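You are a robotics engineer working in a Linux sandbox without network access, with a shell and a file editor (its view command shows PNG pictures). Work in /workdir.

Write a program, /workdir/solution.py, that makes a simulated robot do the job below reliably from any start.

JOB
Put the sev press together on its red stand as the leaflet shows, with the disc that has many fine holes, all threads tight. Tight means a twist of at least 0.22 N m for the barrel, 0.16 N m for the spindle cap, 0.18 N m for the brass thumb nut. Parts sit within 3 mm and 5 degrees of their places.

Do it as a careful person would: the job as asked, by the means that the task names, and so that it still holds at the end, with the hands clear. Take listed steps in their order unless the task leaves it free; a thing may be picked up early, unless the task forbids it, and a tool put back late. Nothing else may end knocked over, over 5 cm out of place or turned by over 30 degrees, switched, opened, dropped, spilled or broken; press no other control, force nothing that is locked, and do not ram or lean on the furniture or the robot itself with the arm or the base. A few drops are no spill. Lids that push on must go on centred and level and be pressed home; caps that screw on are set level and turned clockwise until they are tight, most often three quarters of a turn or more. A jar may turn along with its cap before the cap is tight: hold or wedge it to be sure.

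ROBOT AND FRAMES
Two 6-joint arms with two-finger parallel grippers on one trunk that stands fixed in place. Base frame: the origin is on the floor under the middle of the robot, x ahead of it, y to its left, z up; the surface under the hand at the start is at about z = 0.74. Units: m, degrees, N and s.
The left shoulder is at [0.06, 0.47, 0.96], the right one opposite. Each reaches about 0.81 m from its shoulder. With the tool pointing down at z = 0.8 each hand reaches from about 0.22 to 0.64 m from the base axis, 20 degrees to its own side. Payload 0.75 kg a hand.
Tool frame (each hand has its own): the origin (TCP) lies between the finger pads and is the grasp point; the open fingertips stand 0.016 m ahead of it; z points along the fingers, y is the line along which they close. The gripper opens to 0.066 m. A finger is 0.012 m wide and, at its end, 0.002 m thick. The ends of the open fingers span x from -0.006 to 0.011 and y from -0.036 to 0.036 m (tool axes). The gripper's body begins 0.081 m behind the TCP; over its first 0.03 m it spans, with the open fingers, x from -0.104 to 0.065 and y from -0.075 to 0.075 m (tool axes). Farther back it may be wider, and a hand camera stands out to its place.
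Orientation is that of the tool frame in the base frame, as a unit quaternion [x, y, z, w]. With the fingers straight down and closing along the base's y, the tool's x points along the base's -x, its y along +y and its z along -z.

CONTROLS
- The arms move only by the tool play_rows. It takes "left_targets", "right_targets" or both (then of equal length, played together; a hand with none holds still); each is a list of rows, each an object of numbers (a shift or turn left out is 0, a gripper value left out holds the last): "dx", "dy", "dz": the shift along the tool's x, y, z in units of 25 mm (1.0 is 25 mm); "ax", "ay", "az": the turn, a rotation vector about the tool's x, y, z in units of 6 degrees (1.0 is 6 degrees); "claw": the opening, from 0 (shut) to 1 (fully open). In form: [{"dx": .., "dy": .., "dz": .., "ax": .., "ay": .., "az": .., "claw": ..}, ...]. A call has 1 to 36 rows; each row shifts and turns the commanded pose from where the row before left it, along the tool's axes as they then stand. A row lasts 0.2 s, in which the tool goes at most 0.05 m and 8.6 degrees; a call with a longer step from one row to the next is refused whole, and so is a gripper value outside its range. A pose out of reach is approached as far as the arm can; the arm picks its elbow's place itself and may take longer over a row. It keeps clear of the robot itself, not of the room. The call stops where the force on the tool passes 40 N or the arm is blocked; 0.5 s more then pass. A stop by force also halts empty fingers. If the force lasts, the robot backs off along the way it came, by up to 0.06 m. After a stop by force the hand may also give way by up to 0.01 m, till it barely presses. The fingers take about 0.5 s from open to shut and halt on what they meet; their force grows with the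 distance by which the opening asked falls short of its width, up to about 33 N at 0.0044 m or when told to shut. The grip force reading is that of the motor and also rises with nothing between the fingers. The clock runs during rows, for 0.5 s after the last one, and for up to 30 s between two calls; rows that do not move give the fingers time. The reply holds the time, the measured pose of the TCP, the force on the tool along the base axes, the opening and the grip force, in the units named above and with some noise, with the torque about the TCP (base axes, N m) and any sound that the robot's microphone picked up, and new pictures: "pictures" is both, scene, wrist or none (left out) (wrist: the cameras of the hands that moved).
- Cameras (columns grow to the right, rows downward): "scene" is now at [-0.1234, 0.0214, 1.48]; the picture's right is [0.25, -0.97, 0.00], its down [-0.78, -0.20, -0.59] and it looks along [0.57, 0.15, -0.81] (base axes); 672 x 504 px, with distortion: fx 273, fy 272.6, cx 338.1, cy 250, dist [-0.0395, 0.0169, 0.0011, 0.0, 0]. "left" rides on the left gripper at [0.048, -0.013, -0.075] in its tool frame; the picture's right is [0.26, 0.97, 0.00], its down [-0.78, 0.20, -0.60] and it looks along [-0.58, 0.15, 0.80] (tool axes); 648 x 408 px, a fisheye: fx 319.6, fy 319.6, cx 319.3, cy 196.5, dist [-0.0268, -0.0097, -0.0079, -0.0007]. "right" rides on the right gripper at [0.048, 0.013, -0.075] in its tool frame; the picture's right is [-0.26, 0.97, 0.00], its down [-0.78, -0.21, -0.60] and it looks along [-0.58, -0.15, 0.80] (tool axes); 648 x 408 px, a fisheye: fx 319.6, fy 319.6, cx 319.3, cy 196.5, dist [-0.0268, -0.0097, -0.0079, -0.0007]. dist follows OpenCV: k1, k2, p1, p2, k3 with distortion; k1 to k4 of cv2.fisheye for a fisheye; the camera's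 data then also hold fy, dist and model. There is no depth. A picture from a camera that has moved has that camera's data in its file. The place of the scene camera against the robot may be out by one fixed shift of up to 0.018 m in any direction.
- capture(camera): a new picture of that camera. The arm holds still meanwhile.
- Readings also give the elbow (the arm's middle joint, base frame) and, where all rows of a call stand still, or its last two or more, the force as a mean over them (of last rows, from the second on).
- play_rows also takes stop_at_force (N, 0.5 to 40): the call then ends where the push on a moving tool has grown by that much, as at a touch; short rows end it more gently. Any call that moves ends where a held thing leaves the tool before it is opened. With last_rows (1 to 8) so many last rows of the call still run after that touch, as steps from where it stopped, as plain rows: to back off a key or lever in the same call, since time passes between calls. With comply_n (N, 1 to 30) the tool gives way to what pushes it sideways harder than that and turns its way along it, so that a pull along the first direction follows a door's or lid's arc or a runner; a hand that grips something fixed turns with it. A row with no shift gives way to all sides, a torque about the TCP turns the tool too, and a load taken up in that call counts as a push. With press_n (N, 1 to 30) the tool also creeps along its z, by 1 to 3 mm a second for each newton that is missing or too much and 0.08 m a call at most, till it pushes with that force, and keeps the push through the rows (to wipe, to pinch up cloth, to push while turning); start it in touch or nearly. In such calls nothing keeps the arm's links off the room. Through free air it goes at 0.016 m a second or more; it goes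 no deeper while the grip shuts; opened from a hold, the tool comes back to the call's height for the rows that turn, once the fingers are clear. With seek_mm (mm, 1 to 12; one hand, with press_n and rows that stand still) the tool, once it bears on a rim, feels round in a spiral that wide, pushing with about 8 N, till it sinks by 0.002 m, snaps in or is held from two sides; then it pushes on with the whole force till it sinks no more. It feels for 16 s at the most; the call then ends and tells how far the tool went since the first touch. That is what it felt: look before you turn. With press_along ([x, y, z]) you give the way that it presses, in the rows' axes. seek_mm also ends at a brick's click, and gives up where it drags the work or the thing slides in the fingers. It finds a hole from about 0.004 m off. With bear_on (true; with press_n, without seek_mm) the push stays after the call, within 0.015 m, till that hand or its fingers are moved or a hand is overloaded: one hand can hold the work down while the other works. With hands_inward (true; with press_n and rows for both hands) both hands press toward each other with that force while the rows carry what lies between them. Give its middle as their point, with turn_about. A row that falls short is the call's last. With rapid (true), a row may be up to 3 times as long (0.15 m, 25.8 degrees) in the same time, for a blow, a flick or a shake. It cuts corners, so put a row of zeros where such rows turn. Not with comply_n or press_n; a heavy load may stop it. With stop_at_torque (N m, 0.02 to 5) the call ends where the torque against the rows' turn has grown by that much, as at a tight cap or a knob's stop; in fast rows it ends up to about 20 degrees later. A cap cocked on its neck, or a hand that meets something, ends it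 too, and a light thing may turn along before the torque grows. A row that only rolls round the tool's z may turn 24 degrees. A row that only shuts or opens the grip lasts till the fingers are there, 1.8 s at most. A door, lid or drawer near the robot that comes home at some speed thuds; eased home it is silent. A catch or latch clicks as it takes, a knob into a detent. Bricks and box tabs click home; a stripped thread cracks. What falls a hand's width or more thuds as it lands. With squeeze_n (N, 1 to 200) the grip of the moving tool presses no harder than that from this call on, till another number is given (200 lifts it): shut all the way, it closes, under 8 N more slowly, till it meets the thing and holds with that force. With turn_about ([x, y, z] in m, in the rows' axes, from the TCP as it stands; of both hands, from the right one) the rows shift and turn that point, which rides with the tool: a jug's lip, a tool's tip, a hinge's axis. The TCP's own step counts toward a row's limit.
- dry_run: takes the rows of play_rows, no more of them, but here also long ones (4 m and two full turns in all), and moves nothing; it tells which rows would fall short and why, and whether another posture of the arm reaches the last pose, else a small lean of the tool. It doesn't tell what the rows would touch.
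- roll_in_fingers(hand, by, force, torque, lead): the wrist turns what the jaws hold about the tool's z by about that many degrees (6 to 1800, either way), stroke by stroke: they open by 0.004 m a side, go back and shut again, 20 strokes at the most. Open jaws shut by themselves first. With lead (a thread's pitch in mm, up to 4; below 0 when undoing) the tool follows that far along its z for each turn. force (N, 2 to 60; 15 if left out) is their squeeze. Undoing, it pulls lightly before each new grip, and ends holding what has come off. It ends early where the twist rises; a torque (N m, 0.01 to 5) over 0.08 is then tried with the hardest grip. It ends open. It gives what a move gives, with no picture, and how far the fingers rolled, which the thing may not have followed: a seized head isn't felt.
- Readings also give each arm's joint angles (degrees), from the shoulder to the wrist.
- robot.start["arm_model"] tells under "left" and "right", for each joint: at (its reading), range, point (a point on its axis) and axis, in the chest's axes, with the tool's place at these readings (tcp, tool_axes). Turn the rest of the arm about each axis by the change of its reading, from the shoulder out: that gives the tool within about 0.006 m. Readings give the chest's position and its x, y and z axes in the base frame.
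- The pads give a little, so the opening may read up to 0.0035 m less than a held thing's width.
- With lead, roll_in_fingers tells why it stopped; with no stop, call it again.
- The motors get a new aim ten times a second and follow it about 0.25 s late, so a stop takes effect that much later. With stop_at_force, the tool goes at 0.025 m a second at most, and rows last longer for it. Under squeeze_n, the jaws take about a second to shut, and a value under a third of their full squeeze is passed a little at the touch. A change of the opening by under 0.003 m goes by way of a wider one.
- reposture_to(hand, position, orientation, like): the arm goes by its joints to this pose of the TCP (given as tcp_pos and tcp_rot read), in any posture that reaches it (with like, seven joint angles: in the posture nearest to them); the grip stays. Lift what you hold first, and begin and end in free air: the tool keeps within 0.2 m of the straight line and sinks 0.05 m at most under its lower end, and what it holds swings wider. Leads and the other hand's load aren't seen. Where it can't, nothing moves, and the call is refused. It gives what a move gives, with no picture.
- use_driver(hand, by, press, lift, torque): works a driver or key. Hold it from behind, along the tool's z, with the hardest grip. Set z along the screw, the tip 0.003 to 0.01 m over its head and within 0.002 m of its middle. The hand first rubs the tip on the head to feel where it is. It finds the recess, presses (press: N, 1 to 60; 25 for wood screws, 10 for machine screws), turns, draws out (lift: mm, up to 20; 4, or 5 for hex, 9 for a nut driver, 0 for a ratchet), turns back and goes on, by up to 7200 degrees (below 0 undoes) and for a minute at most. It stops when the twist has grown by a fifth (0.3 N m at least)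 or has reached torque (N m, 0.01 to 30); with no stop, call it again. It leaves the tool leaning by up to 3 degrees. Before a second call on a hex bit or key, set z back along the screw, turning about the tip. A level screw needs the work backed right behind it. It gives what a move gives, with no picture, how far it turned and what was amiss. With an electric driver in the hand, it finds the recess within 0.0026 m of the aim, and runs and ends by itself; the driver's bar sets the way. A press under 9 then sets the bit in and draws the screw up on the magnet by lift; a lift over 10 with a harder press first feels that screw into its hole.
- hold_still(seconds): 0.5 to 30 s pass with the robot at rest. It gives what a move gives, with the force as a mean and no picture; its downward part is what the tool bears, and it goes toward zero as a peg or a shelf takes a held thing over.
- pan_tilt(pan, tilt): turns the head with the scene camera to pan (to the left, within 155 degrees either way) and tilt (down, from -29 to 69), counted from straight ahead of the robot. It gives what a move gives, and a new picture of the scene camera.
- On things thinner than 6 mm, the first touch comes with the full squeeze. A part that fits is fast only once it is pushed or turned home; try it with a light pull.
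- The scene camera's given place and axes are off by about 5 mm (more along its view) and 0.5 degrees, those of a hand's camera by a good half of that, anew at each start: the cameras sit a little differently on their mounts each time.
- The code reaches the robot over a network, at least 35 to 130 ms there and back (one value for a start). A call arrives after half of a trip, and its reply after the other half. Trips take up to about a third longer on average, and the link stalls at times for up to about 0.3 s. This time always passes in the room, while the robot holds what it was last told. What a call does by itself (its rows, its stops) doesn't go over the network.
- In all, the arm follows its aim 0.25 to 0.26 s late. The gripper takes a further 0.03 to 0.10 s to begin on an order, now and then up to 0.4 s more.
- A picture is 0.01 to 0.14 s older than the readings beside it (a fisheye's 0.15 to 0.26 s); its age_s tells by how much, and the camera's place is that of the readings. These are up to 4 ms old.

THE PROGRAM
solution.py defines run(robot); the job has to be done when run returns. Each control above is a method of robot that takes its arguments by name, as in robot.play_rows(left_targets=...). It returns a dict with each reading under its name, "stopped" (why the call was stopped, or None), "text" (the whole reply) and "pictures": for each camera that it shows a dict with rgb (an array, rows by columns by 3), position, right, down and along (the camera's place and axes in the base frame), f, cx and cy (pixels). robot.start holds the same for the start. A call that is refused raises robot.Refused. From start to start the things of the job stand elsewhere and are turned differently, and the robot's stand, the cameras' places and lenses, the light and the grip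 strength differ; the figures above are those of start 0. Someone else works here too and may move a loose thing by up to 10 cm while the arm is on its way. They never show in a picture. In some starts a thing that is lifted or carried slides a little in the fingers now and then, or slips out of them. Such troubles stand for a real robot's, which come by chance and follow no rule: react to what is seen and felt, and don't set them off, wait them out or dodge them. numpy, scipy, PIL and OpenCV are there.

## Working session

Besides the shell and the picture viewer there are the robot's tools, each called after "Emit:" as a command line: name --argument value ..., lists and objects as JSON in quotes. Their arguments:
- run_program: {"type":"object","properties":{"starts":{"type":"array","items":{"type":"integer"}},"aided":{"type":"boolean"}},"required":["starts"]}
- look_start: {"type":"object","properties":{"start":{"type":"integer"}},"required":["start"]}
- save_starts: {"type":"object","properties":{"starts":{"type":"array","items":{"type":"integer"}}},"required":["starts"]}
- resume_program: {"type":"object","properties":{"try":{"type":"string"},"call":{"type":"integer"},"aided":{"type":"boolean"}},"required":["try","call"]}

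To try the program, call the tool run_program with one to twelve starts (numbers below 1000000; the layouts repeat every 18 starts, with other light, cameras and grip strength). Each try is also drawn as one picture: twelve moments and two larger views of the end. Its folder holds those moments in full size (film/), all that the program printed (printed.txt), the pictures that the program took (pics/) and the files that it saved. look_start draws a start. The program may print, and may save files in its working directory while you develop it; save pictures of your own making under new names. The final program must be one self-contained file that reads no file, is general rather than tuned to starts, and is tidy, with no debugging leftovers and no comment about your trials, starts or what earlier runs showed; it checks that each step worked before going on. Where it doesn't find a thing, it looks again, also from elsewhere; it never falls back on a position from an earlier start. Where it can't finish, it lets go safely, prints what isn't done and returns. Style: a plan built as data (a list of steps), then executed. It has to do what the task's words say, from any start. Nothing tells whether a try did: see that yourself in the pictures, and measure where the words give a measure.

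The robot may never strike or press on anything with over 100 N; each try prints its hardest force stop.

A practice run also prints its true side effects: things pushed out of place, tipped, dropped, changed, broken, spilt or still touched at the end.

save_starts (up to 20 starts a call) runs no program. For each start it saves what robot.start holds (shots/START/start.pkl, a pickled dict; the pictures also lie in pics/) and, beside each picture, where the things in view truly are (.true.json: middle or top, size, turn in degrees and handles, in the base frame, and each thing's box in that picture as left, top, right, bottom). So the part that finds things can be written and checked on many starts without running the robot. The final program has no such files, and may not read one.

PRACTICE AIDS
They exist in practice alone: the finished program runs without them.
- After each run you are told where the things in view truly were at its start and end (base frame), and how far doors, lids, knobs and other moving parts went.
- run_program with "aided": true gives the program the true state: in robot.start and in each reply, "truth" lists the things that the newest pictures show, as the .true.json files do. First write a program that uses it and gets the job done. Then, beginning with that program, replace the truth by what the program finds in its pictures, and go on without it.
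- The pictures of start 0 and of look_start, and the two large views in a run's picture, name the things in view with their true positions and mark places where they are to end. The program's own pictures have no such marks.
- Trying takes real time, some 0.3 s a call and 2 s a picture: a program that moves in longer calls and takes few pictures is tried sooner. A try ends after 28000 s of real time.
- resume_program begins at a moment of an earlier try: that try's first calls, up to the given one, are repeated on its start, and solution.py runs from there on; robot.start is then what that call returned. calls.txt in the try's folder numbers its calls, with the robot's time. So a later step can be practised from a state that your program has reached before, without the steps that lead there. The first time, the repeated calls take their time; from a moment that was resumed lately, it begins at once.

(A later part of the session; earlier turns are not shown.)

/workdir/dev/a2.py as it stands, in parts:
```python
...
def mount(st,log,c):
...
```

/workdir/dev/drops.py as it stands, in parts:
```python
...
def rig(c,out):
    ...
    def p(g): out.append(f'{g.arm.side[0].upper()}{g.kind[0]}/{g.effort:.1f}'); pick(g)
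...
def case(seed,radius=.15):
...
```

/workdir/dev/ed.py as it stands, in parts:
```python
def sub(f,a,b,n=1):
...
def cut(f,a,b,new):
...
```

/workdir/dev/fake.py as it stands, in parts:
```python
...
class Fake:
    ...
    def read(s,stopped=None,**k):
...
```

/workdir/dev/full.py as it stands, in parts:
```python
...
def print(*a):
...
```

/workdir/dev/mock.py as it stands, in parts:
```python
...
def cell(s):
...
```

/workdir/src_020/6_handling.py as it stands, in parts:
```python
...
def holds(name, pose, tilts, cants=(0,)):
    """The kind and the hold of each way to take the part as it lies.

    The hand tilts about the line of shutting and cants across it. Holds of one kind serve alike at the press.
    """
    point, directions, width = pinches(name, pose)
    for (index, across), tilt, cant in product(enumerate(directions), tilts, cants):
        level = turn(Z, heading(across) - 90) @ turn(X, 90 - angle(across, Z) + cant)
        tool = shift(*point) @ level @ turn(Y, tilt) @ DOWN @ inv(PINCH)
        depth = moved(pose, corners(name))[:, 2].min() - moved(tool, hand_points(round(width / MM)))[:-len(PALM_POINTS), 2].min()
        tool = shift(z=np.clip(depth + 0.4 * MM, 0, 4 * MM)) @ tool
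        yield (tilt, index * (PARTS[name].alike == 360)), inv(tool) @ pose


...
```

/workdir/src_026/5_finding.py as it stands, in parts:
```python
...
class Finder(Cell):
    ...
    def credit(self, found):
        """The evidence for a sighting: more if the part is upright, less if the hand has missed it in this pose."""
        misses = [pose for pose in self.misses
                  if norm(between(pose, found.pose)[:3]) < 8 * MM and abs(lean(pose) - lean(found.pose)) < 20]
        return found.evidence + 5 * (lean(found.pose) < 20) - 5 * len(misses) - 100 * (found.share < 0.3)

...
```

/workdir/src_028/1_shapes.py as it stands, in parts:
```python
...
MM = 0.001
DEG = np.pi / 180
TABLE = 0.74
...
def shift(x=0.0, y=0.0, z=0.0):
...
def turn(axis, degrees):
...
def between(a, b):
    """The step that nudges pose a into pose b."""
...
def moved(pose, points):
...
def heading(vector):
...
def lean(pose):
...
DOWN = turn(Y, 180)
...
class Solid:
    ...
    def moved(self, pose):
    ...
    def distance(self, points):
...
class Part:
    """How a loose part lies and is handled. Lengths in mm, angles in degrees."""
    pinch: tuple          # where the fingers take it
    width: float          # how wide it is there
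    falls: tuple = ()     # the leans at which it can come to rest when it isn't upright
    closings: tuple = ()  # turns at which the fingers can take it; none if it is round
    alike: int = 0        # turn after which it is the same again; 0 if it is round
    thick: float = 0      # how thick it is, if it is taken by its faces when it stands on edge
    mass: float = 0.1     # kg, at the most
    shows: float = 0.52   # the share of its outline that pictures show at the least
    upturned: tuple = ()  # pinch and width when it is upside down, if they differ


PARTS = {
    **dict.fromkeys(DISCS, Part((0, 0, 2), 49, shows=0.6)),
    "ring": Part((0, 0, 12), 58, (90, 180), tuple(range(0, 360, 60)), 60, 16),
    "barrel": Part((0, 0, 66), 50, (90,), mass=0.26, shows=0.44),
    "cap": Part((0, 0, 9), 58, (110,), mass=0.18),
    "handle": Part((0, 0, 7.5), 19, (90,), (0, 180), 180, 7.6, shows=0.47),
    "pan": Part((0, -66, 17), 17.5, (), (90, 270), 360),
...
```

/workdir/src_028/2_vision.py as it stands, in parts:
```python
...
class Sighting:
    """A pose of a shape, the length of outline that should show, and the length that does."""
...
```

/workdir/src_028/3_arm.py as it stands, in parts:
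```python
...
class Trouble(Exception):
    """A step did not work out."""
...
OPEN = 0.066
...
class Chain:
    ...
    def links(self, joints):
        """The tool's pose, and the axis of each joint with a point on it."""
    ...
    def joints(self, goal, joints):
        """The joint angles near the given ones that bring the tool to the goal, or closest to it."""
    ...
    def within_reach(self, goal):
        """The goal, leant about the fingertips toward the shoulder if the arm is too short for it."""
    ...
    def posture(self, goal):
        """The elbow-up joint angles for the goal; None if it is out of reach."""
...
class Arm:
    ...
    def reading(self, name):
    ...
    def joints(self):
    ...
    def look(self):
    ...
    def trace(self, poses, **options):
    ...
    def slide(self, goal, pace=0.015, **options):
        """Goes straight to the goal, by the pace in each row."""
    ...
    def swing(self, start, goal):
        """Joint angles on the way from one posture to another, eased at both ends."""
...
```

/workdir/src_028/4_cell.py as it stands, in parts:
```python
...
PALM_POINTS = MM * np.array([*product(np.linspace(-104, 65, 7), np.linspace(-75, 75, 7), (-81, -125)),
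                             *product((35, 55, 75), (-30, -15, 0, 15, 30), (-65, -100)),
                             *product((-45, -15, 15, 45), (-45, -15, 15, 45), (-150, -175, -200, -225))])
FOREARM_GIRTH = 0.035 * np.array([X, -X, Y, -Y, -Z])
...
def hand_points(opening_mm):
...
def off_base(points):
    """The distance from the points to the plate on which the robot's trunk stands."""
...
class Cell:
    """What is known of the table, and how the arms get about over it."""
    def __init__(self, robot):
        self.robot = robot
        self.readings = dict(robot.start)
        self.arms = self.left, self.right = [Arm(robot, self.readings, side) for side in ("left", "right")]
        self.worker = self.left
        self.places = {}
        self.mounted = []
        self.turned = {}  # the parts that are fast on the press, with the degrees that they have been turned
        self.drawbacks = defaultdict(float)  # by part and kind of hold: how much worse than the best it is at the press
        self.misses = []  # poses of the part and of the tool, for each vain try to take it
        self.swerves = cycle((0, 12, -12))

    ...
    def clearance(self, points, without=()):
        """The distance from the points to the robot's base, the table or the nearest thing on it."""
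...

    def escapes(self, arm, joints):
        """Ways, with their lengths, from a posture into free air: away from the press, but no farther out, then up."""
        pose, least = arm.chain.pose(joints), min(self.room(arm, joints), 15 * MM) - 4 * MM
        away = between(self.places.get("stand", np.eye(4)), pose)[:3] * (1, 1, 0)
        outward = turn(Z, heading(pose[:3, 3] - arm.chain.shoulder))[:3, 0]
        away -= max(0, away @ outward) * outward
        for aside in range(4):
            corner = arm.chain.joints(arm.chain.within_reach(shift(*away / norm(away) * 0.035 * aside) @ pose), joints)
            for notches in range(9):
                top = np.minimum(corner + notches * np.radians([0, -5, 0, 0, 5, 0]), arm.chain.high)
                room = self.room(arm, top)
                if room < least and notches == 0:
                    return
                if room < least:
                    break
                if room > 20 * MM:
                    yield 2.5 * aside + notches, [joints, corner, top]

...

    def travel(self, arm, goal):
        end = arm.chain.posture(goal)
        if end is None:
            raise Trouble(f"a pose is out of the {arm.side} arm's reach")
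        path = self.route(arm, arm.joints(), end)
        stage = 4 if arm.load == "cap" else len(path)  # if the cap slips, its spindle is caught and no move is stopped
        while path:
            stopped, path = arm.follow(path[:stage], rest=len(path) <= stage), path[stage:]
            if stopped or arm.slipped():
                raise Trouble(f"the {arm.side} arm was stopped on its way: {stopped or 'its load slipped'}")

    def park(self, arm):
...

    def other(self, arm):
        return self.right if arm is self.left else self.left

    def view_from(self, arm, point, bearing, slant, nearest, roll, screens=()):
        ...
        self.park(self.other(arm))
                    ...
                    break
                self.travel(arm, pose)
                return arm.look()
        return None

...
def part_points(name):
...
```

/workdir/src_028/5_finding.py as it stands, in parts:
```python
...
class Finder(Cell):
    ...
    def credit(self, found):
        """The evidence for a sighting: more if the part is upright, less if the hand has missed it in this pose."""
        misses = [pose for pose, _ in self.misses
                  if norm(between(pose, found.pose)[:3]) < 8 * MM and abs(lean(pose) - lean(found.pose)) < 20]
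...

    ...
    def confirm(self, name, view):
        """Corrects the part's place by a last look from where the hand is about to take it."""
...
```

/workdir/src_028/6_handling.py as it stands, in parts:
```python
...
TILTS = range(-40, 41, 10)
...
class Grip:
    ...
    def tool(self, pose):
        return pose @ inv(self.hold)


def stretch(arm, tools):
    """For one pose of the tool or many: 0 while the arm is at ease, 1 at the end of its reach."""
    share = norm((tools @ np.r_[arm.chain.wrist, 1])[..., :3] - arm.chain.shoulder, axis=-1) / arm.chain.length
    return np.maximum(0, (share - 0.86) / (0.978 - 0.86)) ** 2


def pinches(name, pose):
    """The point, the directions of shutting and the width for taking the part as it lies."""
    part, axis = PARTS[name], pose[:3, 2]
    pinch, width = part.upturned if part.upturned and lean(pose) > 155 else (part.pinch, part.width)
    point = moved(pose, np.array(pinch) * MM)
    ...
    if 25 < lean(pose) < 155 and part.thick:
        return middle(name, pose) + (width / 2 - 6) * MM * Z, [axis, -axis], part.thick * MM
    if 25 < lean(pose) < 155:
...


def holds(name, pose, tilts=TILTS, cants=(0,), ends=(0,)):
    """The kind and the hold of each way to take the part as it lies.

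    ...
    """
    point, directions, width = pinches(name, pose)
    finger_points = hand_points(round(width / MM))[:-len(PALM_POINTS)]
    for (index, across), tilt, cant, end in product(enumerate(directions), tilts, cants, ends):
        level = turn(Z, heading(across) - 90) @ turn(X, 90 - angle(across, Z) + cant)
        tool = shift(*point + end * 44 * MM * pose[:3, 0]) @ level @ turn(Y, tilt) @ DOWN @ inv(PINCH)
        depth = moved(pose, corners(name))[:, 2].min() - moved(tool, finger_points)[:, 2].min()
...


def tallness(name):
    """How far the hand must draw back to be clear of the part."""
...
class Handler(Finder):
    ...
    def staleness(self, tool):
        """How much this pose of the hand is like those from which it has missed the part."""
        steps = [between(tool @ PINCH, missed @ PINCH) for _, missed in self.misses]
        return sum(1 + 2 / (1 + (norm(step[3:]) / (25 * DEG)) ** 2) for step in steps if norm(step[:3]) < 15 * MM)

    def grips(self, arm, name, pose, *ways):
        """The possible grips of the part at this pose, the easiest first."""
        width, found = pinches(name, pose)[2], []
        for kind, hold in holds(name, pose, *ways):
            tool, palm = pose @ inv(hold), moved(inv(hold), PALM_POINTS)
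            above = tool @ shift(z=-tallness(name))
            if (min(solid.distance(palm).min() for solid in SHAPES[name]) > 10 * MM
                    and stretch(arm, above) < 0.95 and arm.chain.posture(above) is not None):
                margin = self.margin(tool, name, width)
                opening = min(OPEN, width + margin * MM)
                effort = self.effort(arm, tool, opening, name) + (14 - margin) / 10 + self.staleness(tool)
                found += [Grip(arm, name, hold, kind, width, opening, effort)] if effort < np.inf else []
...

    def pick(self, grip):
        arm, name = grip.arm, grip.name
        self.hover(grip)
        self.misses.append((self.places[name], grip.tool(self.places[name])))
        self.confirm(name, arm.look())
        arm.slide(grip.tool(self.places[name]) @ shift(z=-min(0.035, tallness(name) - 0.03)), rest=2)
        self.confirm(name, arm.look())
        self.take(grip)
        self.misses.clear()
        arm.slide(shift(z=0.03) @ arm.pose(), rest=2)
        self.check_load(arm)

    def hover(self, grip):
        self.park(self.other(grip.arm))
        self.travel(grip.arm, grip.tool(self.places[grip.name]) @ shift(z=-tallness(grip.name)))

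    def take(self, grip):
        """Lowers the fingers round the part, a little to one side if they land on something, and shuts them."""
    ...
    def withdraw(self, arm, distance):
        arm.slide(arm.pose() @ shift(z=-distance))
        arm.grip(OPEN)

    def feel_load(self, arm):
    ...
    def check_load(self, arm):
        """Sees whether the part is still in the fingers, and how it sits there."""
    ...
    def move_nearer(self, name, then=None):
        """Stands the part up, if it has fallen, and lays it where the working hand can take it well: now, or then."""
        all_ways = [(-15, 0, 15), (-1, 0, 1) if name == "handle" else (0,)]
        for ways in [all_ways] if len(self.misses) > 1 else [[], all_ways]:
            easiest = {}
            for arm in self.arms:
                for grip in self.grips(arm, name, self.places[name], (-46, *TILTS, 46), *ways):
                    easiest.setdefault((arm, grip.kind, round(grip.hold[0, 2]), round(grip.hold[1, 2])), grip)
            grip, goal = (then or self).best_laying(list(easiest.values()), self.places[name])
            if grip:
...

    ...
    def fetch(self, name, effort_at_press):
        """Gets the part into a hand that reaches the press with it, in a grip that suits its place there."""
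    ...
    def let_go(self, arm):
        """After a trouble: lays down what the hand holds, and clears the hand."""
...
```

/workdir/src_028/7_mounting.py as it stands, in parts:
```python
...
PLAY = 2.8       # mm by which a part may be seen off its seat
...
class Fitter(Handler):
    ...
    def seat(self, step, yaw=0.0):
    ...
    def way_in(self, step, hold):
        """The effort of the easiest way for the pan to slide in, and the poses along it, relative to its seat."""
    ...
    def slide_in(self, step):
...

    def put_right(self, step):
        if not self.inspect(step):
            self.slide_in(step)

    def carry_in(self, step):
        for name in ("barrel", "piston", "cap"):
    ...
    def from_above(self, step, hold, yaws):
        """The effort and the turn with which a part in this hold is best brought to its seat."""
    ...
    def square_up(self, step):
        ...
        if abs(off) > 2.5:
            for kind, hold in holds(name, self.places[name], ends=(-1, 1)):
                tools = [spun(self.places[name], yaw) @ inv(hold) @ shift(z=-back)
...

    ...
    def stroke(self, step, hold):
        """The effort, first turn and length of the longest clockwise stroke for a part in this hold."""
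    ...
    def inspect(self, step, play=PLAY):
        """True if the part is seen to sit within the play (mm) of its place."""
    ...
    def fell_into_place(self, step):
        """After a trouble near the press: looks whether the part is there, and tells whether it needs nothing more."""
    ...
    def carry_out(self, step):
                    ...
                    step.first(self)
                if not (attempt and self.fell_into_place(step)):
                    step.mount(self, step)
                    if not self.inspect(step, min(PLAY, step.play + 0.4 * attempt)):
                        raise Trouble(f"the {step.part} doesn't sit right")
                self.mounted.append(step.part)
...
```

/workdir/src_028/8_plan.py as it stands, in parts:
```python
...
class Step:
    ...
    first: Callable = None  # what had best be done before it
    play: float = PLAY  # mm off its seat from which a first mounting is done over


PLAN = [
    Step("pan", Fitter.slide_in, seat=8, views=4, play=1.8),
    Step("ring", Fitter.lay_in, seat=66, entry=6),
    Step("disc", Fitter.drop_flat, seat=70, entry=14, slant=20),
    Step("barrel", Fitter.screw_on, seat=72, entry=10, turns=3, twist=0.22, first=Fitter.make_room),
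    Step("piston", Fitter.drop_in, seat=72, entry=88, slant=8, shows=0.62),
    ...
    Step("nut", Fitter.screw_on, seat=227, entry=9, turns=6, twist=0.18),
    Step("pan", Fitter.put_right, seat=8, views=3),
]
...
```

```bash
cd /workdir && export OPENBLAS_NUM_THREADS=1; cat > /tmp/e.py <<'EOF'
exec(open('dev/ed.py').read())
# --- handle by its ends
sub('src/1_shapes.py','''    thick: float = 0      # how thick it is, if it is taken by its faces when it stands on edge
''','''    thick: tuple = ()     # its thickness in the middle and at the ends, if it is taken by its faces when on edge
''')
sub('src/1_shapes.py','60)), 60, 16),','60)), 60, (16,)),')
sub('src/1_shapes.py','180, 7.6, shows','180, (7.6, 14), shows')
sub('src/6_handling.py','''def pinches(name, pose):
    """The point, the directions of shutting and the width for taking the part as it lies."""
    part, axis = PARTS[name], pose[:3, 2]
''','''def pinches(name, pose, end):
    """The point, the directions of shutting and the width for taking the part as it lies."""
    part, axis, pose = PARTS[name], pose[:3, 2], pose @ shift(end * 44 * MM)
''')
sub('src/6_handling.py','part.thick * MM','part.thick[abs(end)] * MM')
sub('src/6_handling.py','cants=(0,), ends=(0,)):','cants=(0,), end=0):')
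sub('src/6_handling.py','''    point, directions, width = pinches(name, pose)
''','''    point, directions, width = pinches(name, pose, end)
''')
sub('src/6_handling.py','''cant, end in product(enumerate(directions), tilts, cants, ends):''','''cant in product(enumerate(directions), tilts, cants):''')
sub('src/6_handling.py','shift(*point + end * 44 * MM * pose[:3, 0]) @','shift(*point) @')
sub('src/6_handling.py','''    def grips(self, arm, name, pose, *ways):
        """The possible grips of the part at this pose, the easiest first."""
        width, found = pinches(name, pose)[2], []
        for kind, hold in holds(name, pose, *ways):
''','''    def grips(self, arm, name, pose, tilts=TILTS, cants=(0,), end=0):
        """The possible grips of the part at this pose, the easiest first."""
        width, found = pinches(name, pose, end)[2], []
        for kind, hold in holds(name, pose, tilts, cants, end):
''')
sub('src/6_handling.py','''        all_ways = [(-15, 0, 15), (-1, 0, 1) if name == "handle" else (0,)]
        for ways in [all_ways] if len(self.misses) > 1 else [[], all_ways]:
            easiest = {}
            for arm in self.arms:
                for grip in self.grips(arm, name, self.places[name], (-46, *TILTS, 46), *ways):
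                    easiest.setdefault((arm, grip.kind, round(grip.hold[0, 2]), round(grip.hold[1, 2])), grip)
''','''        plain, all_ways = [(0,), (0,)], [(-15, 0, 15), (-1, 0, 1) if name == "handle" else (0,)]
        for cants, ends in [all_ways] if len(self.stale) > 1 else [plain, all_ways]:
            easiest = {}
            for arm, end in product(self.arms, ends):
                for grip in self.grips(arm, name, self.places[name], (-46, *TILTS, 46), cants, end):
                    easiest.setdefault((arm, end, grip.kind, round(grip.hold[0, 2]), round(grip.hold[1, 2])), grip)
''')
sub('src/7_mounting.py','''            for kind, hold in holds(name, self.places[name], ends=(-1, 1)):''','''            for kind, hold in [*holds(name, self.places[name], end=-1), *holds(name, self.places[name], end=1)]:''')
sub('src/6_handling.py',' + (14 - margin) / 10 + self.staleness(tool)',' + (14 - margin) / 10 + self.staleness(tool) + abs(end)')
# --- stale grips
sub('src/4_cell.py','''        self.misses = []  # poses of the part and of the tool, for each vain try to take it
''','''        self.misses, self.stale = [], []  # poses of the part, and of the tool, in vain tries to take it
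''')
sub('src/5_finding.py','[pose for pose, _ in self.misses','[pose for pose in self.misses')
sub('src/6_handling.py','for _, missed in self.misses]','for missed in self.stale]')
sub('src/6_handling.py','''        self.hover(grip)
        self.misses.append((self.places[name], grip.tool(self.places[name])))
        self.confirm(name, arm.look())
        arm.slide(grip.tool(self.places[name]) @ shift(z=-min(0.035, tallness(name) - 0.03)), rest=2)
        self.confirm(name, arm.look())
        self.take(grip)
        self.misses.clear()
        arm.slide(shift(z=0.03) @ arm.pose(), rest=2)
        self.check_load(arm)

    def hover(self, grip):
        self.park(self.other(grip.arm))
        self.travel(grip.arm, grip.tool(self.places[grip.name]) @ shift(z=-tallness(grip.name)))
''','''        self.stale.append(grip.tool(self.places[name]))
        self.hover(grip)
        self.misses.append(self.places[name])
        self.confirm(name, arm.look())
        arm.slide(grip.way(self.places[name])[-1], rest=2)
        self.confirm(name, arm.look())
        self.take(grip)
        self.misses, self.stale = [], []
        self.lift(arm)
        self.check_load(arm)

    def hover(self, grip):
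        way = grip.way(self.places[grip.name])
        self.park(self.other(grip.arm))
        self.spread(grip.arm, way, grip.opening)
        self.travel(grip.arm, way[0])

    def lift(self, arm):
        """Raises the load, after a step aside if it or the hand is under something."""
        def way(aside):
            return [shift(*aside * out + up * MM * Z) @ arm.pose()
                    for out, up in ((0.33, 4), (0.67, 4), *((1, up) for up in (4, 9, 14, 19, 24, 30)))]

        def room(aside):
            return min(2 * MM, *(self.clearance(moved(tool, points)) for tool in way(aside))) - norm(aside) / 20

        points = np.vstack([hand_points(round(arm.width / MM)), moved(arm.hold, part_points(arm.load))])
        asides = [reach * MM * turn(Z, bearing)[:3, 0] for reach, bearing in product((10, 22, 36), range(0, 360, 30))]
        aside = max([0 * X, *(aside for aside in asides if stretch(arm, way(aside)[-1]) < 1)], key=room)
        arm.trace(way(aside)[:3 * aside.any()] + way(aside)[3::2], rest=2)
''')
sub('src/6_handling.py','''        return pose @ inv(self.hold)

''','''        return pose @ inv(self.hold)

    def way(self, pose):
        """Poses of the tool from its first look at the part to its last."""
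        first = tallness(self.name)
        return [self.tool(pose) @ shift(z=-back) for back in np.linspace(first, min(0.035, first - 0.03), 4)]

''')
sub('src/6_handling.py','''        arm.slide(arm.pose() @ shift(z=-distance))
        arm.grip(OPEN)
''','''        arm.slide(arm.pose() @ shift(z=-distance))
        self.spread(arm, [arm.pose()], arm.reading("width"))
''')
sub('src/4_cell.py','''    def other(self, arm):''','''    def spread(self, arm, tools, least):
        """Opens the empty hand from the least opening on, as wide as there is room at these poses."""
        def room(opening):
            return min(3 * MM, *(self.clearance(moved(tool, hand_points(round(opening / MM)))) for tool in tools))

        enough = room(least) - MM
        widest = max(takewhile(lambda opening: room(opening) > enough, np.linspace(least, OPEN, 10)))
        if abs(widest - arm.reading("width")) > MM:
            arm.grip(widest)

    def other(self, arm):''')
sub('src/4_cell.py','''                self.travel(arm, pose)
                return arm.look()''','''                self.travel(arm, pose)
                self.spread(arm, [pose], OPEN)
                return arm.look()''')
sub('src/4_cell.py','''            for notches in range(9):
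                top = np.minimum(corner + notches * np.radians([0, -5, 0, 0, 5, 0]), arm.chain.high)
                room = self.room(arm, top)
                if room < least and notches == 0:
                    return
                if room < least:
                    break
                if room > 20 * MM:
''','''            for notches in [*np.arange(0, 2, 0.2), *range(2, 9)]:
                top = np.minimum(corner + notches * np.radians([0, -5, 0, 0, 5, 0]), arm.chain.high)
                room = self.room(arm, top)
                if room < least and notches == 0:
                    return
                if room < least:
                    break
                if room > 20 * MM and notches % 1 == 0:
''')
# --- last look at the pan
sub('src/7_mounting.py','''    def put_right(self, step):
        if not self.inspect(step):
            self.slide_in(step)

''','')
sub('src/7_mounting.py','''                if not (attempt and self.fell_into_place(step)):
                    step.mount(self, step)
                    if not self.inspect(step, min(PLAY, step.play + 0.4 * attempt)):
''','''                play = min(PLAY, step.play + 0.4 * attempt)
                if not (self.inspect(step, play) if step.if_off else attempt and self.fell_into_place(step)):
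                    step.mount(self, step)
                    if not self.inspect(step, play):
''')
sub('src/8_plan.py','''is done over
''','''is done over
    if_off: bool = False  # True if the step is left out while the part is still within that play
''')
sub('src/8_plan.py','Fitter.put_right, seat=8, views=3)','Fitter.slide_in, seat=8, views=4, play=2.4, if_off=True)')
EOF
python3 /tmp/e.py; awk 'length>120{print FILENAME": "FNR}' src/*.py; (timeout 200 python3 dev/drops.py "[3,8,12,20,24,27,37,40]" > /tmp/d0.txt 2>&1 &) ; timeout 200 python3 dev/drops.py "[43,45,50,51,53,54,56,59]" > /tmp/d1.txt 2>&1; sleep 2; sort -n /tmp/d0.txt /tmp/d1.txt | cut -c1-260
```

```text
3 ok L14 ring l0 (118,52,z0) 1s L-10/0.1 
8 ok L12 barrel l90 (-56,63,z8) 9s L20/0.3 >l0 L0/0.0 KNOCK {'lay_down:load-stand': -2}
12 ok L11 barrel l0 (-82,-4,z0) 2s L-20/0.4 KNOCK {'pick:load-stand': -3, 'finish:load-stand': -3}
20 ok L16 barrel l0 (-73,49,z0) 3s L0/0.0 KNOCK {'pick:load-stand': -3}
24 ok L6 barrel l0 (82,-64,z0) 3s L0/0.0 KNOCK {'pick:load-stand': -3}
27 ok L0 handle l90 (-68,-84,z0) 8s L0/0.6 >l50 L0/0.0 
37 ok L2 handle l90 (1,87,z0) 7s L40/4.6 >l90 L-20/0.3 >l50 L-20/0.2 
40 ok L10 handle l90 (51,-37,z8) 4s L-40/5.6 >l50 L0/0.0 
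43 ok L9 handle l90 (-116,87,z0) 8s L-20/4.1 >l30 L-10/0.0 
45 ok L16 handle l90 (-5,-107,z0) 5s L20/2.0 >l50 L0/0.0 
50 ok L14 nut l180 (-0,-87,z0) 12s L-46/1.4 >l90 L10/2.0 >l30 L0/0.0 
51 ok L6 nut l43 (36,-82,z0) 7s L40/2.9 >l0 L0/0.0 
53 ok L13 ring l180 (116,24,z0) 8s L30/0.5 >l90 L0/0.0 >l30 L0/0.0 KNOCK {'withdraw:hand-stand': -2}
54 ok L5 barrel l90 (104,-48,z4) 11s L-30/0.6 >l0 L0/0.0 
56 ok L6 handle l0 (71,-43,z8) 6s L20/1.6 >l0 L-10/0.1 
59 ok L14 handle l90 (-59,-39,z8) 4s L30/2.1 >l50 L-20/0.5 
```

```bash
cd /workdir && export OPENBLAS_NUM_THREADS=1; (timeout 560 python3 dev/drops.py "range(100,260,2)" > /tmp/d0.txt 2>&1 &) ; timeout 560 python3 dev/drops.py "range(101,260,2)" > /tmp/d1.txt 2>&1; sleep 2; cat /tmp/d0.txt /tmp/d1.txt | wc -l;  sort -n /tmp/d0.txt /tmp/d1.txt | grep -E "DEAD|KNOCK|\[|CRASH|VIEWS|Error" | cut -c1-300
```

```text
144
103 ok L9 barrel l90 (-66,-27,z8) 5s VIEWS0 L-40/1.9 >l50 L0/0.0 KNOCK {'take:hand-stand': -2, 'pick:load-stand': -3, 'pick:hand-stand': -2, 'lay_down:hand-stand': -3, 'lay_down:load-stand': -3, 'lay_down:load-ring': -2}
106 DEAD L9 nut l43 (-73,-29,z8) 2s [nut lies where no hand can move it f] [nut lies where no hand can move it f] 
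110 DEAD L10 nut l90 (33,-65,z8) 2s [nut lies where no hand can move it f] [nut lies where no hand can move it f] 
111 ok L8 disc l0 (-71,-3,z8) 8s L30/1.4 >l0 L0/0.7 KNOCK {'lay_down:hand-stand': -3, 'lay_down:load-stand': -2}
112 DEAD L3 disc l0 (-95,87,z0) 3s [disc lies where no hand can move it ] [disc lies where no hand can move it ] 
114 DEAD L2 handle l90 (59,79,z0) 1s [handle lies where no hand can move i] [handle lies where no hand can move i] 
117 ok L2 nut l0 (25,-59,z8) 6s L30/2.9 >l0 L-30/0.4 KNOCK {'take:hand-pan': -3}
122 DEAD L15 nut l43 (57,-128,z0) 29s L10/0.4 >l0 [left arm has no clear way] >l0 L10/0.5 >l0 [left arm has no clear way] >l0 L10/0.5 >l0 [left arm has no clear way] >l0 L10/0.5 >l0 [left arm has no clear way] >l0 L10/0.5 >l0 [left arm has no clear way] 
125 DEAD L8 nut l90 (-71,35,z8) 2s [nut lies where no hand can move it f] [nut lies where no hand can move it f] 
133 DEAD L9 nut l90 (80,68,z0) 3s [nut lies where no hand can move it f] [nut lies where no hand can move it f] 
145 ok L9 handle l0 (-112,-4,z0) 3s L0/2.5 >l0 L-10/0.1 KNOCK {'pick:load-stand': -3}
148 DEAD L1 handle l0 (-70,28,z8) 3s [handle lies where no hand can move i] [handle lies where no hand can move i] 
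149 ok L5 ring l180 (-113,-55,z0) 13s L30/0.5 >l90 L0/0.0 >l30 L0/0.0 KNOCK {'withdraw:hand-stand': -2}
151 DEAD L13 cap l0 (-77,75,z0) 15s [cap lies where no hand can move it f] [cap lies where no hand can move it f] 
152 DEAD L12 disc l0 (61,112,z0) 6s [disc lies where no hand can move it ] [disc lies where no hand can move it ] 
155 ok L2 barrel l0 (70,-9,z0) 9s L-10/0.2 >l0 L-10/0.1 KNOCK {'pick:hand-stand': -2, 'pick:load-stand': -3, 'lay_down:load-stand': -2}
157 ok L0 barrel l0 (-73,32,z0) 3s L0/0.3 KNOCK {'pick:load-stand': -3}
158 ok L7 nut l180 (-46,116,z0) 33s L40/1.4 >l90 [left arm has no clear way] >l90 L10/1.3 >l180 L40/0.8 >l90 L40/1.3 >l0 L0/0.0 KNOCK {'lay_down:hand-handle': -4, 'hover:hand-handle': -3, 'pick:hand-handle': -2, 'take:hand-stand': -2}
159 DEAD L15 nut l43 (-90,25,z0) 2s [nut lies where no hand can move it f] [nut lies where no hand can move it f] 
161 DEAD L17 cap l0 (-32,-97,z0) 8s [cap lies where no hand can move it f] [cap lies where no hand can move it f] 
163 DEAD L8 nut l0 (33,93,z0) 9s [nut lies where no hand can move it f] [nut lies where no hand can move it f] 
173 ok L14 ring l180 (-95,102,z0) 9s L-20/1.4 >l180 L30/0.4 >l90 L0/0.0 >l30 L0/0.0 KNOCK {'take:hand-stand': -2}
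174 DEAD L6 nut l90 (-105,95,z0) 6s L30/3.5 >l15 [left arm has no clear way] >l15 [nut lies where no hand can move it f] KNOCK {'release:hand-leaflet': -2}
175 ok L13 handle l0 (35,-61,z8) 5s L30/2.6 >l0 L0/0.0 KNOCK {'shut_on:hand-pan': -2, 'pick:hand-pan': -3}
177 DEAD L12 cap l110 (-20,110,z0) 2s [cap lies where no hand can move it f] [cap lies where no hand can move it f] 
179 DEAD L17 nut l43 (-27,-82,z0) 2s [nut lies where no hand can move it f] [nut lies where no hand can move it f] 
180 ok L4 handle l0 (71,-109,z0) 5s R10/4.0 >l0 L-30/0.5 KNOCK {'pick:load-stand': -2}
183 ok L17 nut l43 (-19,80,z0) 12s L30/2.7 [left arm has no clear way] L-46/5.0 >l0 L0/0.0 
186 ok L0 cap l110 (-110,82,z0) 6s L40/5.7 >l15 L0/0.0 KNOCK {'pick:load-leaflet': -2}
188 ok L7 ring l180 (65,-107,z0) 7s L30/0.9 >l90 L0/0.0 >l30 L0/0.1 KNOCK {'withdraw:hand-stand': -3, 'view_from:hand-stand': -3}
189 DEAD L7 cap l110 (50,71,z0) 2s [cap lies where no hand can move it f] [cap lies where no hand can move it f] 
190 ok L5 cap l0 (-75,80,z0) 8s L-30/0.7 >l0 L0/0.0 KNOCK {'pick:load-stand': -3}
191 DEAD L1 nut l90 (19,-126,z0) 11s L10/3.0 [left arm has no clear way] L10/6.0 [left arm has no clear way] L10/9.0 [left arm has no clear way] L10/12.0 [left arm has no clear way] L10/15.0 [left arm has no clear way] 
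193 DEAD L11 cap l110 (64,109,z0) 1s [cap lies where no hand can move it f] [cap lies where no hand can move it f] 
197 ok L16 nut l180 (126,-5,z0) 26s R40/0.9 >l90 L-30/1.1 >l15 L0/0.0 KNOCK {'lay_down:hand-leaflet': -2}
198 DEAD L7 nut l90 (34,64,z8) 2s [nut lies where no hand can move it f] [nut lies where no hand can move it f] 
201 DEAD L5 nut l90 (36,133,z0) 10s L10/3.1 [left arm has no clear way] L10/6.1 [left arm has no clear way] L-10/5.3 [left arm has no clear way] L10/10.1 [left arm has no clear way] L-10/9.3 [left arm has no clear way] 
208 ok L16 nut l90 (-103,96,z0) 11s L-10/0.7 >l50 [left arm has no clear way] >l50 L-10/0.7 [left arm has no clear way] L-10/3.7 [left arm has no clear way] L10/4.6 >l30 L0/0.0 
209 ok L12 barrel l90 (60,-0,z8) 6s L-40/1.7 >l0 L0/0.0 KNOCK {'take:hand-stand': -2, 'pick:hand-stand': -2, 'pick:load-stand': -2, 'lay_down:hand-stand': -2}
219 DEAD L2 handle l0 (-55,122,z0) 1s [handle lies where no hand can move i] [handle lies where no hand can move i] 
221 DEAD L6 cap l0 (-76,-12,z0) 9s [cap lies where no hand can move it f] [cap lies where no hand can move it f] 
222 DEAD L7 piston l121 (63,-32,z8) 2s [piston lies where no hand can move i] [piston lies where no hand can move i] 
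224 ok L14 cap l0 (83,43,z0) 9s L-30/0.9 >l0 L0/0.0 KNOCK {'pick:load-stand': -3}
227 DEAD L7 cap l0 (-48,-42,z0) 11s [cap lies where no hand can move it f] [cap lies where no hand can move it f] 
228 ok L11 handle l90 (43,135,z0) 11s R30/2.3 >l90 R0/0.0 >l50 R0/0.0 >l0 L-40/2.2 KNOCK {'pick:hand-stand': -3}
235 DEAD L12 cap l0 (-57,85,z0) 8s [cap lies where no hand can move it f] [cap lies where no hand can move it f] 
251 DEAD L1 cap l110 (50,88,z0) 2s [cap lies where no hand can move it f] [cap lies where no hand can move it f] 
```

```bash
cd /workdir && export OPENBLAS_NUM_THREADS=1; cat > /tmp/d2.py <<'EOF'
exec(open('/workdir/dev/drops.py').read().split("if __name__==")[0])
r0=Cell.route
class Stop(Exception): pass
def who(c,a,j):
    pose,_,points=a.chain.links(j); H=moved(pose,hand_points(round(a.w/MM))); n=len(PALM_POINTS)
    G={'fing':H[:-n],'palm':H[-n:],'fore':np.vstack(np.linspace(points[2]+FOREARM_GIRTH,points[4]+FOREARM_GIRTH,12))}
    if a.load: G['load']=moved(pose@a.hold,part_points(a.load))
    d,g,n=min([(c.distance(p,[n],1),g,n) for g,p in G.items() for n in c.places]+[(min(p[:,2].min()-TABLE,off_base(p)),g,'tab') for g,p in G.items()])
    return f'{d/MM:.0f}{g[:2]}-{n[:4]}'
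def route(c,a,s,e):
    try: return r0(c,a,s,e)
    except Trouble:
        for lab,j in (('start',s),('end',e)):
            E=list(c.escapes(a,j)); print(' ',lab,len(E),[x[0] for x in E][:12],who(c,a,j),(a.chain.pose(j)[:3,3]-c.places['stand'][:3,3]).round(3),'lean',round(lean(a.chain.pose(j)@DOWN)),'st',round(stretch(a,a.chain.pose(j)),2))
            if len(E)<8: print('    up:',' '.join(who(c,a,j+n*np.radians([0,-5,0,0,5,0])) for n in (.2,.4,.6,1,1.5,2,3,4)))
        raise Stop
Cell.route=route
for s in eval(sys.argv[1]):
    print(s)
    try: case(s)
    except Stop: pass
EOF
(python3 /tmp/d2.py "[191,201,122]" > /tmp/d0.txt &); python3 /tmp/d2.py "[208,174,183,158]"; cat /tmp/d0.txt
```

```text
208
  start 0 [] 19pa-hand [0.136 0.041 0.057] lean 10 st 0.01
    up: 10pa-hand 3pa-hand 2pa-hand 15pa-hand -2pa-hand 12pa-hand 41fi-hand 41fi-hand
  end 30 [2.0, 3.0, 4.0, 5.0, 6.0, 7.0, 8.0, 4.5, 5.5, 6.5, 7.5, 8.5] -1pa-leaf [0.082 0.243 0.058] lean 30 st 0.0
174
  start 0 [] 15fi-stan [0.128 0.061 0.053] lean 33 st 0.0
    up: 13pa-cap 12pa-cap 11pa-cap 3pa-hand 10pa-hand 1pa-hand 9fi-hand 23fi-hand
  end 36 [np.float64(0.0), np.float64(1.0), 2.0, 3.0, 4.0, 5.0, 6.0, 7.0, 8.0, np.float64(2.5), np.float64(3.5), 4.5] 25lo-gree [0.004 0.339 0.058] lean 46 st 0.0
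183
  start 36 [np.float64(0.0), np.float64(1.0), 2.0, 3.0, 4.0, 5.0, 6.0, 7.0, 8.0, np.float64(2.5), np.float64(3.5), 4.5] 71pa-hand [-0.163  0.001  0.203] lean 11 st 0.0
  end 0 [] 16fi-stan [-0.096 -0.054  0.068] lean 30 st 0.0
    up: 17fi-stan 19fi-stan 20fi-stan 13pa-hand 10pa-hand 22pa-hand 12fi-hand 28fi-hand
158
  start 0 [] 20pa-cap [0.106 0.065 0.048] lean 40 st 0.0
    up: 19pa-cap 18pa-cap 17pa-cap 17pa-hand -5pa-hand 7pa-hand -1fi-hand 7fi-hand
  end 36 [np.float64(0.0), np.float64(1.0), 2.0, 3.0, 4.0, 5.0, 6.0, 7.0, 8.0, np.float64(2.5), np.float64(3.5), 4.5] 30lo-tab [0.053 0.244 0.054] lean 50 st 0.0
191
  start 36 [np.float64(0.0), np.float64(1.0), 2.0, 3.0, 4.0, 5.0, 6.0, 7.0, 8.0, np.float64(2.5), np.float64(3.5), 4.5] 68pa-cap [-0.168 -0.022  0.205] lean 11 st 0.0
  end 0 [] 19pa-hand [-0.086 -0.095  0.074] lean 18 st 0.89
    up: 13pa-hand 11pa-hand 6pa-hand -1pa-hand -1pa-hand 9pa-hand 15fi-hand 33fi-hand
201
  start 36 [np.float64(0.0), np.float64(1.0), 2.0, 3.0, 4.0, 5.0, 6.0, 7.0, 8.0, np.float64(2.5), np.float64(3.5), 4.5] 60fi-cap [-0.016 -0.039  0.313] lean 11 st 0.03
  end 0 [] 14pa-hand [ 0.133 -0.021  0.076] lean 10 st 0.39
    up: 8pa-hand 5pa-hand 8pa-hand 8pa-hand 7pa-hand 5fi-hand 13fi-hand 24fi-hand
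122
  start 1 [np.float64(0.0)] 23fo-hand [ 0.126 -0.07   0.056] lean 10 st 0.39
    up: 16pa-hand 6pa-hand -2pa-hand 10pa-hand -5pa-hand 14pa-hand 22fi-hand 25fi-hand
  end 36 [np.float64(0.0), np.float64(1.0), 2.0, 3.0, 4.0, 5.0, 6.0, 7.0, 8.0, np.float64(2.5), np.float64(3.5), 4.5] 24lo-gree [0.173 0.306 0.054] lean 33 st 0.0
```

```bash
cd /workdir && export OPENBLAS_NUM_THREADS=1; cat > /tmp/e.py <<'EOF'
exec(open('dev/ed.py').read())
cut('src/4_cell.py','    def escapes(','    def travel(','''    def escapes(self, arm, joints, margin, veer):
        """Ways, with their lengths, from a posture into free air: aside if need be, then up.

        Aside is away from the press, but no farther out; that direction is then turned by the veer.
        """
        pose, least = arm.chain.pose(joints), min(self.room(arm, joints) - 4 * MM, margin)
        away = between(self.places.get("stand", np.eye(4)), pose)[:3] * (1, 1, 0)
        outward = turn(Z, heading(pose[:3, 3] - arm.chain.shoulder))[:3, 0]
        away = turn(Z, heading(away - max(0, away @ outward) * outward) + veer)[:3, 0]
        for aside in np.arange(7) / 2:
            corner = arm.chain.joints(arm.chain.within_reach(shift(*away * 0.035 * aside) @ pose), joints)
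            if self.room(arm, corner) < least:
                return
            for notches in [*np.arange(20) / 5, *range(4, 9)]:
                top = np.minimum(corner + notches * np.radians([0, -5, 0, 0, 5, 0]), arm.chain.high)
                room = self.room(arm, top)
                if room < least:
                    break
                if room > 20 * MM and notches % 1 == 0:
                    yield 2.5 * aside + notches, [joints, corner, top]
            else:
                return

    def route(self, arm, start, end):
        """Postures that lead from start to end, no higher over the things than is needed to clear them."""
        for manner in product((11 * MM, 5 * MM), (0, 40, -40, 80, -80, 180)):
            pairs = product(self.escapes(arm, start, *manner), self.escapes(arm, end, *manner))
            for (_, out), (_, back) in sorted(pairs, key=lambda pair: pair[0][0] + pair[1][0]):
                if all(self.room(arm, joints) > 20 * MM for joints in arm.swing(out[-1], back[-1])):
                    stops = out + back[::-1]
                    legs = [arm.swing(a, b) for a, b in zip(stops, stops[1:]) if norm(a - b) > DEG / 10]
                    return [joints for leg in legs for joints in leg] + [end]
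        raise Trouble(f"the {arm.side} arm has no clear way")

''')
sub('src/6_handling.py','''        plain, all_ways = [(0,), (0,)], [(-15, 0, 15), (-1, 0, 1) if name == "handle" else (0,)]
        for cants, ends in [all_ways] if len(self.stale) > 1 else [plain, all_ways]:
            easiest = {}
            for arm, end in product(self.arms, ends):
''','''        for cants in [(0,), (-15, 0, 15), (-28, 28), (-40, 40)][len(self.stale) > 1:]:
            easiest = {}
            for arm, end in product(self.arms, (-1, 0, 1) if name == "handle" and any(cants) else [0]):
''')
EOF
grep -n "def cut" -A6 dev/ed.py; python3 /tmp/e.py; sed -n '/def escapes/,/def park/p' src/4_cell.py | grep -c "def travel"
(timeout 400 python3 dev/drops.py "[11,33,106,110,112,114,122,125,133,148,151,152,158,159,161,163]" > /tmp/d0.txt 2>&1 &) ; timeout 400 python3 dev/drops.py "[174,177,179,183,189,191,193,198,201,208,219,221,222,227,235,251]" > /tmp/d1.txt 2>&1; sleep 15; sort -n /tmp/d0.txt /tmp/d1.txt | cut -c1-260
```

```text
3:def cut(f,a,b,new):
4-    t=open(f).read(); i=t.index(a); j=t.index(b,i+1) if b else len(t); open(f,'w').write(t[:i]+new+t[j:])
1
11 DEAD L2 disc l0 (-23,106,z0) 8s [disc lies where no hand can move it ] [disc lies where no hand can move it ] 
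33 DEAD L15 piston l121 (-55,36,z8) 3s [piston lies where no hand can move i] [piston lies where no hand can move i] 
106 ok L9 nut l43 (-73,-29,z8) 7s L-30/4.2 >l0 L0/0.0 
110 ok L10 nut l90 (33,-65,z8) 5s L0/2.8 >l50 L0/0.0 
112 DEAD L3 disc l0 (-95,87,z0) 5s [disc lies where no hand can move it ] [disc lies where no hand can move it ] 
114 DEAD L2 handle l90 (59,79,z0) 2s [handle lies where no hand can move i] [handle lies where no hand can move i] 
122 ok L15 nut l43 (57,-128,z0) 6s L10/0.4 >l0 L0/0.0 
125 ok L8 nut l90 (-71,35,z8) 6s L-30/3.0 >l30 L0/0.0 
133 ok L9 nut l90 (80,68,z0) 8s R0/2.7 >l90 R-10/0.9 >l50 L-40/1.2 
148 ok L1 handle l0 (-70,28,z8) 6s L0/2.8 >l0 L-10/0.0 
151 DEAD L13 cap l0 (-77,75,z0) 28s [cap lies where no hand can move it f] [cap lies where no hand can move it f] 
152 DEAD L12 disc l0 (61,112,z0) 14s [disc lies where no hand can move it ] [disc lies where no hand can move it ] 
158 ok L7 nut l180 (-46,116,z0) 21s L40/1.4 >l90 L40/1.7 >l0 L0/0.0 KNOCK {'hover:hand-handle': -6, 'pick:hand-handle': -4, 'take:hand-stand': -2}
159 DEAD L15 nut l43 (-90,25,z0) 4s [nut lies where no hand can move it f] [nut lies where no hand can move it f] 
174 ok L6 nut l90 (-105,95,z0) 6s L30/3.5 >l15 L0/0.0 
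177 DEAD L12 cap l110 (-20,110,z0) 2s [cap lies where no hand can move it f] [cap lies where no hand can move it f] 
179 DEAD L17 nut l43 (-27,-82,z0) 2s [nut lies where no hand can move it f] [nut lies where no hand can move it f] 
183 ok L17 nut l43 (-19,80,z0) 7s L30/2.7 >l0 L0/0.0 
189 ok L7 cap l110 (50,71,z0) 9s L30/2.6 >l110 L40/0.8 >l15 L0/0.7 
191 ok L1 nut l90 (19,-126,z0) 5s L10/3.0 >l30 L0/0.0 
193 DEAD L11 cap l110 (64,109,z0) 1s [cap lies where no hand can move it f] [cap lies where no hand can move it f] 
198 DEAD L7 nut l90 (34,64,z8) 2s [nut lies where no hand can move it f] [nut lies where no hand can move it f] 
201 ok L5 nut l90 (36,133,z0) 5s L10/3.1 >l30 L0/0.0 
208 ok L16 nut l90 (-103,96,z0) 5s L-10/0.7 >l50 L0/0.0 
219 DEAD L2 handle l0 (-55,122,z0) 2s [handle lies where no hand can move i] [handle lies where no hand can move i] 
221 DEAD L6 cap l0 (-76,-12,z0) 16s [cap lies where no hand can move it f] [cap lies where no hand can move it f] 
222 ok L7 piston l121 (63,-32,z8) 6s L10/3.3 >l50 L0/0.0 KNOCK {'pick:hand-stand': -2, 'take:hand-stand': -2}
227 DEAD L7 cap l0 (-48,-42,z0) 25s [cap lies where no hand can move it f] [cap lies where no hand can move it f] 
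235 DEAD L12 cap l0 (-57,85,z0) 16s [cap lies where no hand can move it f] [cap lies where no hand can move it f] 
251 ok L1 cap l110 (50,88,z0) 8s L30/3.2 >l30 L0/0.0 
```

```bash
cd /workdir && export OPENBLAS_NUM_THREADS=1; cat > /tmp/e.py <<'EOF'
exec(open('dev/ed.py').read())
sub('src/6_handling.py','''                    and stretch(arm, above) < 0.95 and arm.chain.posture(above) is not None):
''','''                    and self.clearance(moved(above, PALM_POINTS)) > 5 * MM
                    and stretch(arm, above) < 0.95 and arm.chain.posture(above) is not None):
''')
EOF
python3 /tmp/e.py; cat > dev/whole.py <<'EOF'
"""whole.py layouts: all fetches of a layout by the kinematic robot"""
exec(open('/workdir/dev/drops.py').read().split("if __name__==")[0])
for s in eval(sys.argv[1]):
    c=cell(s); out=[]; c.knocks={}; rig(c,out); t0=time.process_time(); rg=np.random.default_rng(s)
    lift,hover=c.lift,c.hover
    def l(a):
        p=a.pose(); t=time.process_time(); lift(a); d=norm(between(p,a.pose())[:2])
        if d>2*MM: out.append(f'ASIDE{d/MM:.0f}')
    def h(g):
        hover(g)
        if g.arm.w<OPEN-MM: out.append(f'NARROW{g.arm.w/MM:.0f}')
    c.lift,c.hover=l,h
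    for st in PLAN[:8]:
        name=c.target=st.part; out.append('| '+name)
        f={'pan':lambda h:c.way_in(st,h),'ring':lambda h:c.from_above(st,h,range(0,360,60)),'handle':lambda h:c.from_above(st,h,range(0,360,90))}.get(name,(lambda h:c.stroke(st,h)) if st.twist else (lambda h:c.from_above(st,h,range(0,360,20))))
        def finish():
            if st.first: st.first(c)
            a=c.fetch(name,lambda h:f(h)[0]); e,yaw=f(a.hold)[:2]
            c.travel(a,c.seat(st)@shift(z=.065)@yaw[0]@inv(a.hold) if name=='pan' else shift(z=(st.entry+25)*MM)@c.seat(st,yaw)@inv(a.hold))
        try: finish()
        except Trouble as e: out.append('FAIL '+str(e))
        c.worker.load=None; c.worker.w=OPEN; c.places[name]=c.seat(st,0 if name=='pan' else rg.uniform(0,360)); c.mounted.append(name)
        c.worker.j=c.worker.chain.posture(shift(0.33,0.56*c.worker.sign,1.0)@DOWN)
    c.mounted.remove('pan'); c.target='pan'; c.measure=lambda st:Sighting(np.eye(4),10,10)
    def finish(): c.slide_in(PLAN[-1]); out.append('| again '+c.worker.side); c.mounted.append('pan'); [c.let_go(a) or c.park(a) for a in c.arms]
    try: finish()
    except Trouble as e: out.append('| AGAIN FAIL '+str(e))
    print(s,'%.0fs'%(time.process_time()-t0),' '.join(out).replace('0.','.'),c.knocks or '',flush=True)
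EOF
(timeout 560 python3 dev/whole.py "range(0,18,2)" > /tmp/d0.txt 2>&1 &) ; timeout 560 python3 dev/whole.py "range(1,18,2)" > /tmp/d1.txt 2>&1; sleep 15; sort -n /tmp/d0.txt /tmp/d1.txt | cut -c1-420
```

```text
0 58s | pan L0/.1 | ring L0/.0 | disc L0/.0 | barrel L-10/.6 | piston L-20/.6 | cap R-30/.9 >l0 L0/.3 | handle L-10/2.1 >l0 L0/.0 | nut R-10/.1 >l0 L0/.1 | again left 
1 70s | pan L10/.2 | ring L-20/.9 | disc L0/.0 | barrel R0/.0 >l0 L-20/.6 | piston R-40/1.0 >l0 L-10/.2 | cap R-10/.1 ASIDE10 >l0 L-20/1.2 | handle R0/.0 >l0 L-20/1.2 | nut R0/.0 >l0 L-20/1.2 | AGAIN FAIL no hand gets at the part {'lay_down:hand-stand': -3, 'withdraw:hand-stand': -3}
2 50s | pan L0/.2 | ring L-10/.1 | disc L-10/.0 | barrel R-20/.3 >l0 L-10/.0 | piston R-30/.6 >l0 L-20/.2 | cap R-20/.2 >l0 L-20/.2 | handle R-20/.3 >l0 L-20/.4 | nut R-10/.0 >l0 L-20/.3 | again left 
3 61s | pan L0/.3 | ring L-10/.1 | disc L-10/.1 | barrel R-20/.2 >l0 L-20/.2 | piston R-20/.2 >l0 L-20/.2 | cap R-20/.4 >l0 L-20/.3 | handle R-20/.4 >l0 L-20/.4 | nut L-30/.6 | AGAIN FAIL no hand gets at the part 
4 66s | pan L-10/.1 >l0 R-20/.8 | ring L-30/1.0 | disc L-10/.1 | barrel L-20/.2 | piston R-20/.2 >l0 L-20/.2 | cap R-10/.1 >l0 L-20/.2 | handle L-40/1.3 ASIDE10 | nut R-10/.1 >l0 L-30/.5 | again right 
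5 60s | pan L0/.2 | ring L0/.1 | disc L0/.0 | barrel R-30/.6 >l0 L0/.7 | piston L-20/.2 | cap R0/.0 >l0 L0/.5 | handle R0/.0 >l0 L0/.7 | nut L-20/1.6 ASIDE10 >l0 L0/.0 | again left 
6 49s | pan L0/.3 | ring L0/.1 | disc L0/.0 | barrel L-10/.6 | piston L-30/.9 | cap R-20/.2 >l0 L-10/.3 | handle L-10/.1 | nut R-20/.2 >l0 L0/.0 | AGAIN FAIL no hand gets at the part 
7 44s | pan FAIL no hand gets the pan to its place | ring L-20/.8 | disc L0/.0 | barrel L0/.0 | piston R-20/.3 >l0 L-10/.3 | cap R-20/.2 >l0 L-10/.3 | handle L-10/.4 | nut R0/.0 >l0 L0/.3 | again left 
8 67s | pan L0/.3 | ring L-20/.7 | disc L0/.0 | barrel L-30/.5 >l0 L0/.0 | piston R-10/.0 >l0 L-20/.3 | cap R-10/.1 >l0 L-10/.8 | handle L-20/.4 | nut R-30/.6 >l0 L-10/.4 | AGAIN FAIL no hand gets at the part 
9 72s | pan L0/.1 | ring L-40/1.3 >l0 L0/.0 | disc L0/.0 | barrel R-20/.4 >l0 L0/.9 | piston L-10/.8 NARROW58 | cap R0/.0 >l0 L-30/1.1 >l0 L0/.0 | handle L-10/.1 | nut R10/.1 >l0 L0/.4 | again left 
10 67s | pan L0/.1 | ring L10/.1 | disc L0/.0 | barrel R-20/.2 >l0 L-10/.4 | piston R-30/.5 >l0 L-10/.2 | cap L-40/1.4 >l0 L0/.0 | handle L0/1.5 >l0 L0/.0 | nut L-40/1.1 >l0 L0/.0 | AGAIN FAIL no hand gets at the part 
11 79s | pan L0/.3 | ring L-10/.1 | disc L-10/.1 | barrel R-30/.4 >l0 L-20/.2 | piston R0/.0 >l0 L-30/.8 | cap R0/.0 >l0 L-30/1.0 | handle R0/.1 >l0 L40/1.4 | nut L-10/.1 >l0 L-30/.6 | again left 
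12 67s | pan L0/.3 | ring L-10/.2 | disc L-10/.1 | barrel R-10/.0 >l0 L0/.1 | piston R0/.0 >l0 L-10/.1 | cap R0/.0 >l0 L0/1.1 | handle R0/.4 >l0 L-20/.8 | nut L-20/.7 | again left 
13 79s | pan L0/.1 | ring L-20/.3 | disc L0/.0 | barrel R-20/.2 >l0 L-10/.6 | piston L-40/1.5 >l0 L0/.0 | cap R-30/.7 >l0 L-10/.5 | handle L20/2.7 >l0 L0/.0 | nut L40/.9 >l90 L40/.8 >l0 L0/.0 | AGAIN FAIL no hand gets at the part 
14 53s | pan L0/.1 | ring L-20/.3 | disc L0/.0 | barrel L-40/.9 >l0 L0/.0 | piston R-20/.3 >l0 L-20/.3 | cap R-20/.2 >l0 L-10/.5 | handle L-10/.3 | nut L0/.1 | again left 
15 74s | pan L10/.2 | ring L0/.0 | disc L0/.0 | barrel R-10/.0 >l0 L0/.4 | piston R-20/.4 >l0 L-10/.0 | cap L-30/.6 >l0 L0/.1 ASIDE22 | handle L0/.2 | nut R0/.0 >l0 L0/.7 | AGAIN FAIL no hand gets at the part 
16 71s | pan L0/.1 | ring R30/1.0 ASIDE10 >l0 L-10/.6 | disc L0/.0 | barrel R0/.0 >l0 L0/.7 | piston L-10/.3 | cap R-10/.0 >l0 L-10/.3 | handle L-10/.4 | nut R0/.0 >l0 L0/.8 | AGAIN FAIL no hand gets at the part 
```

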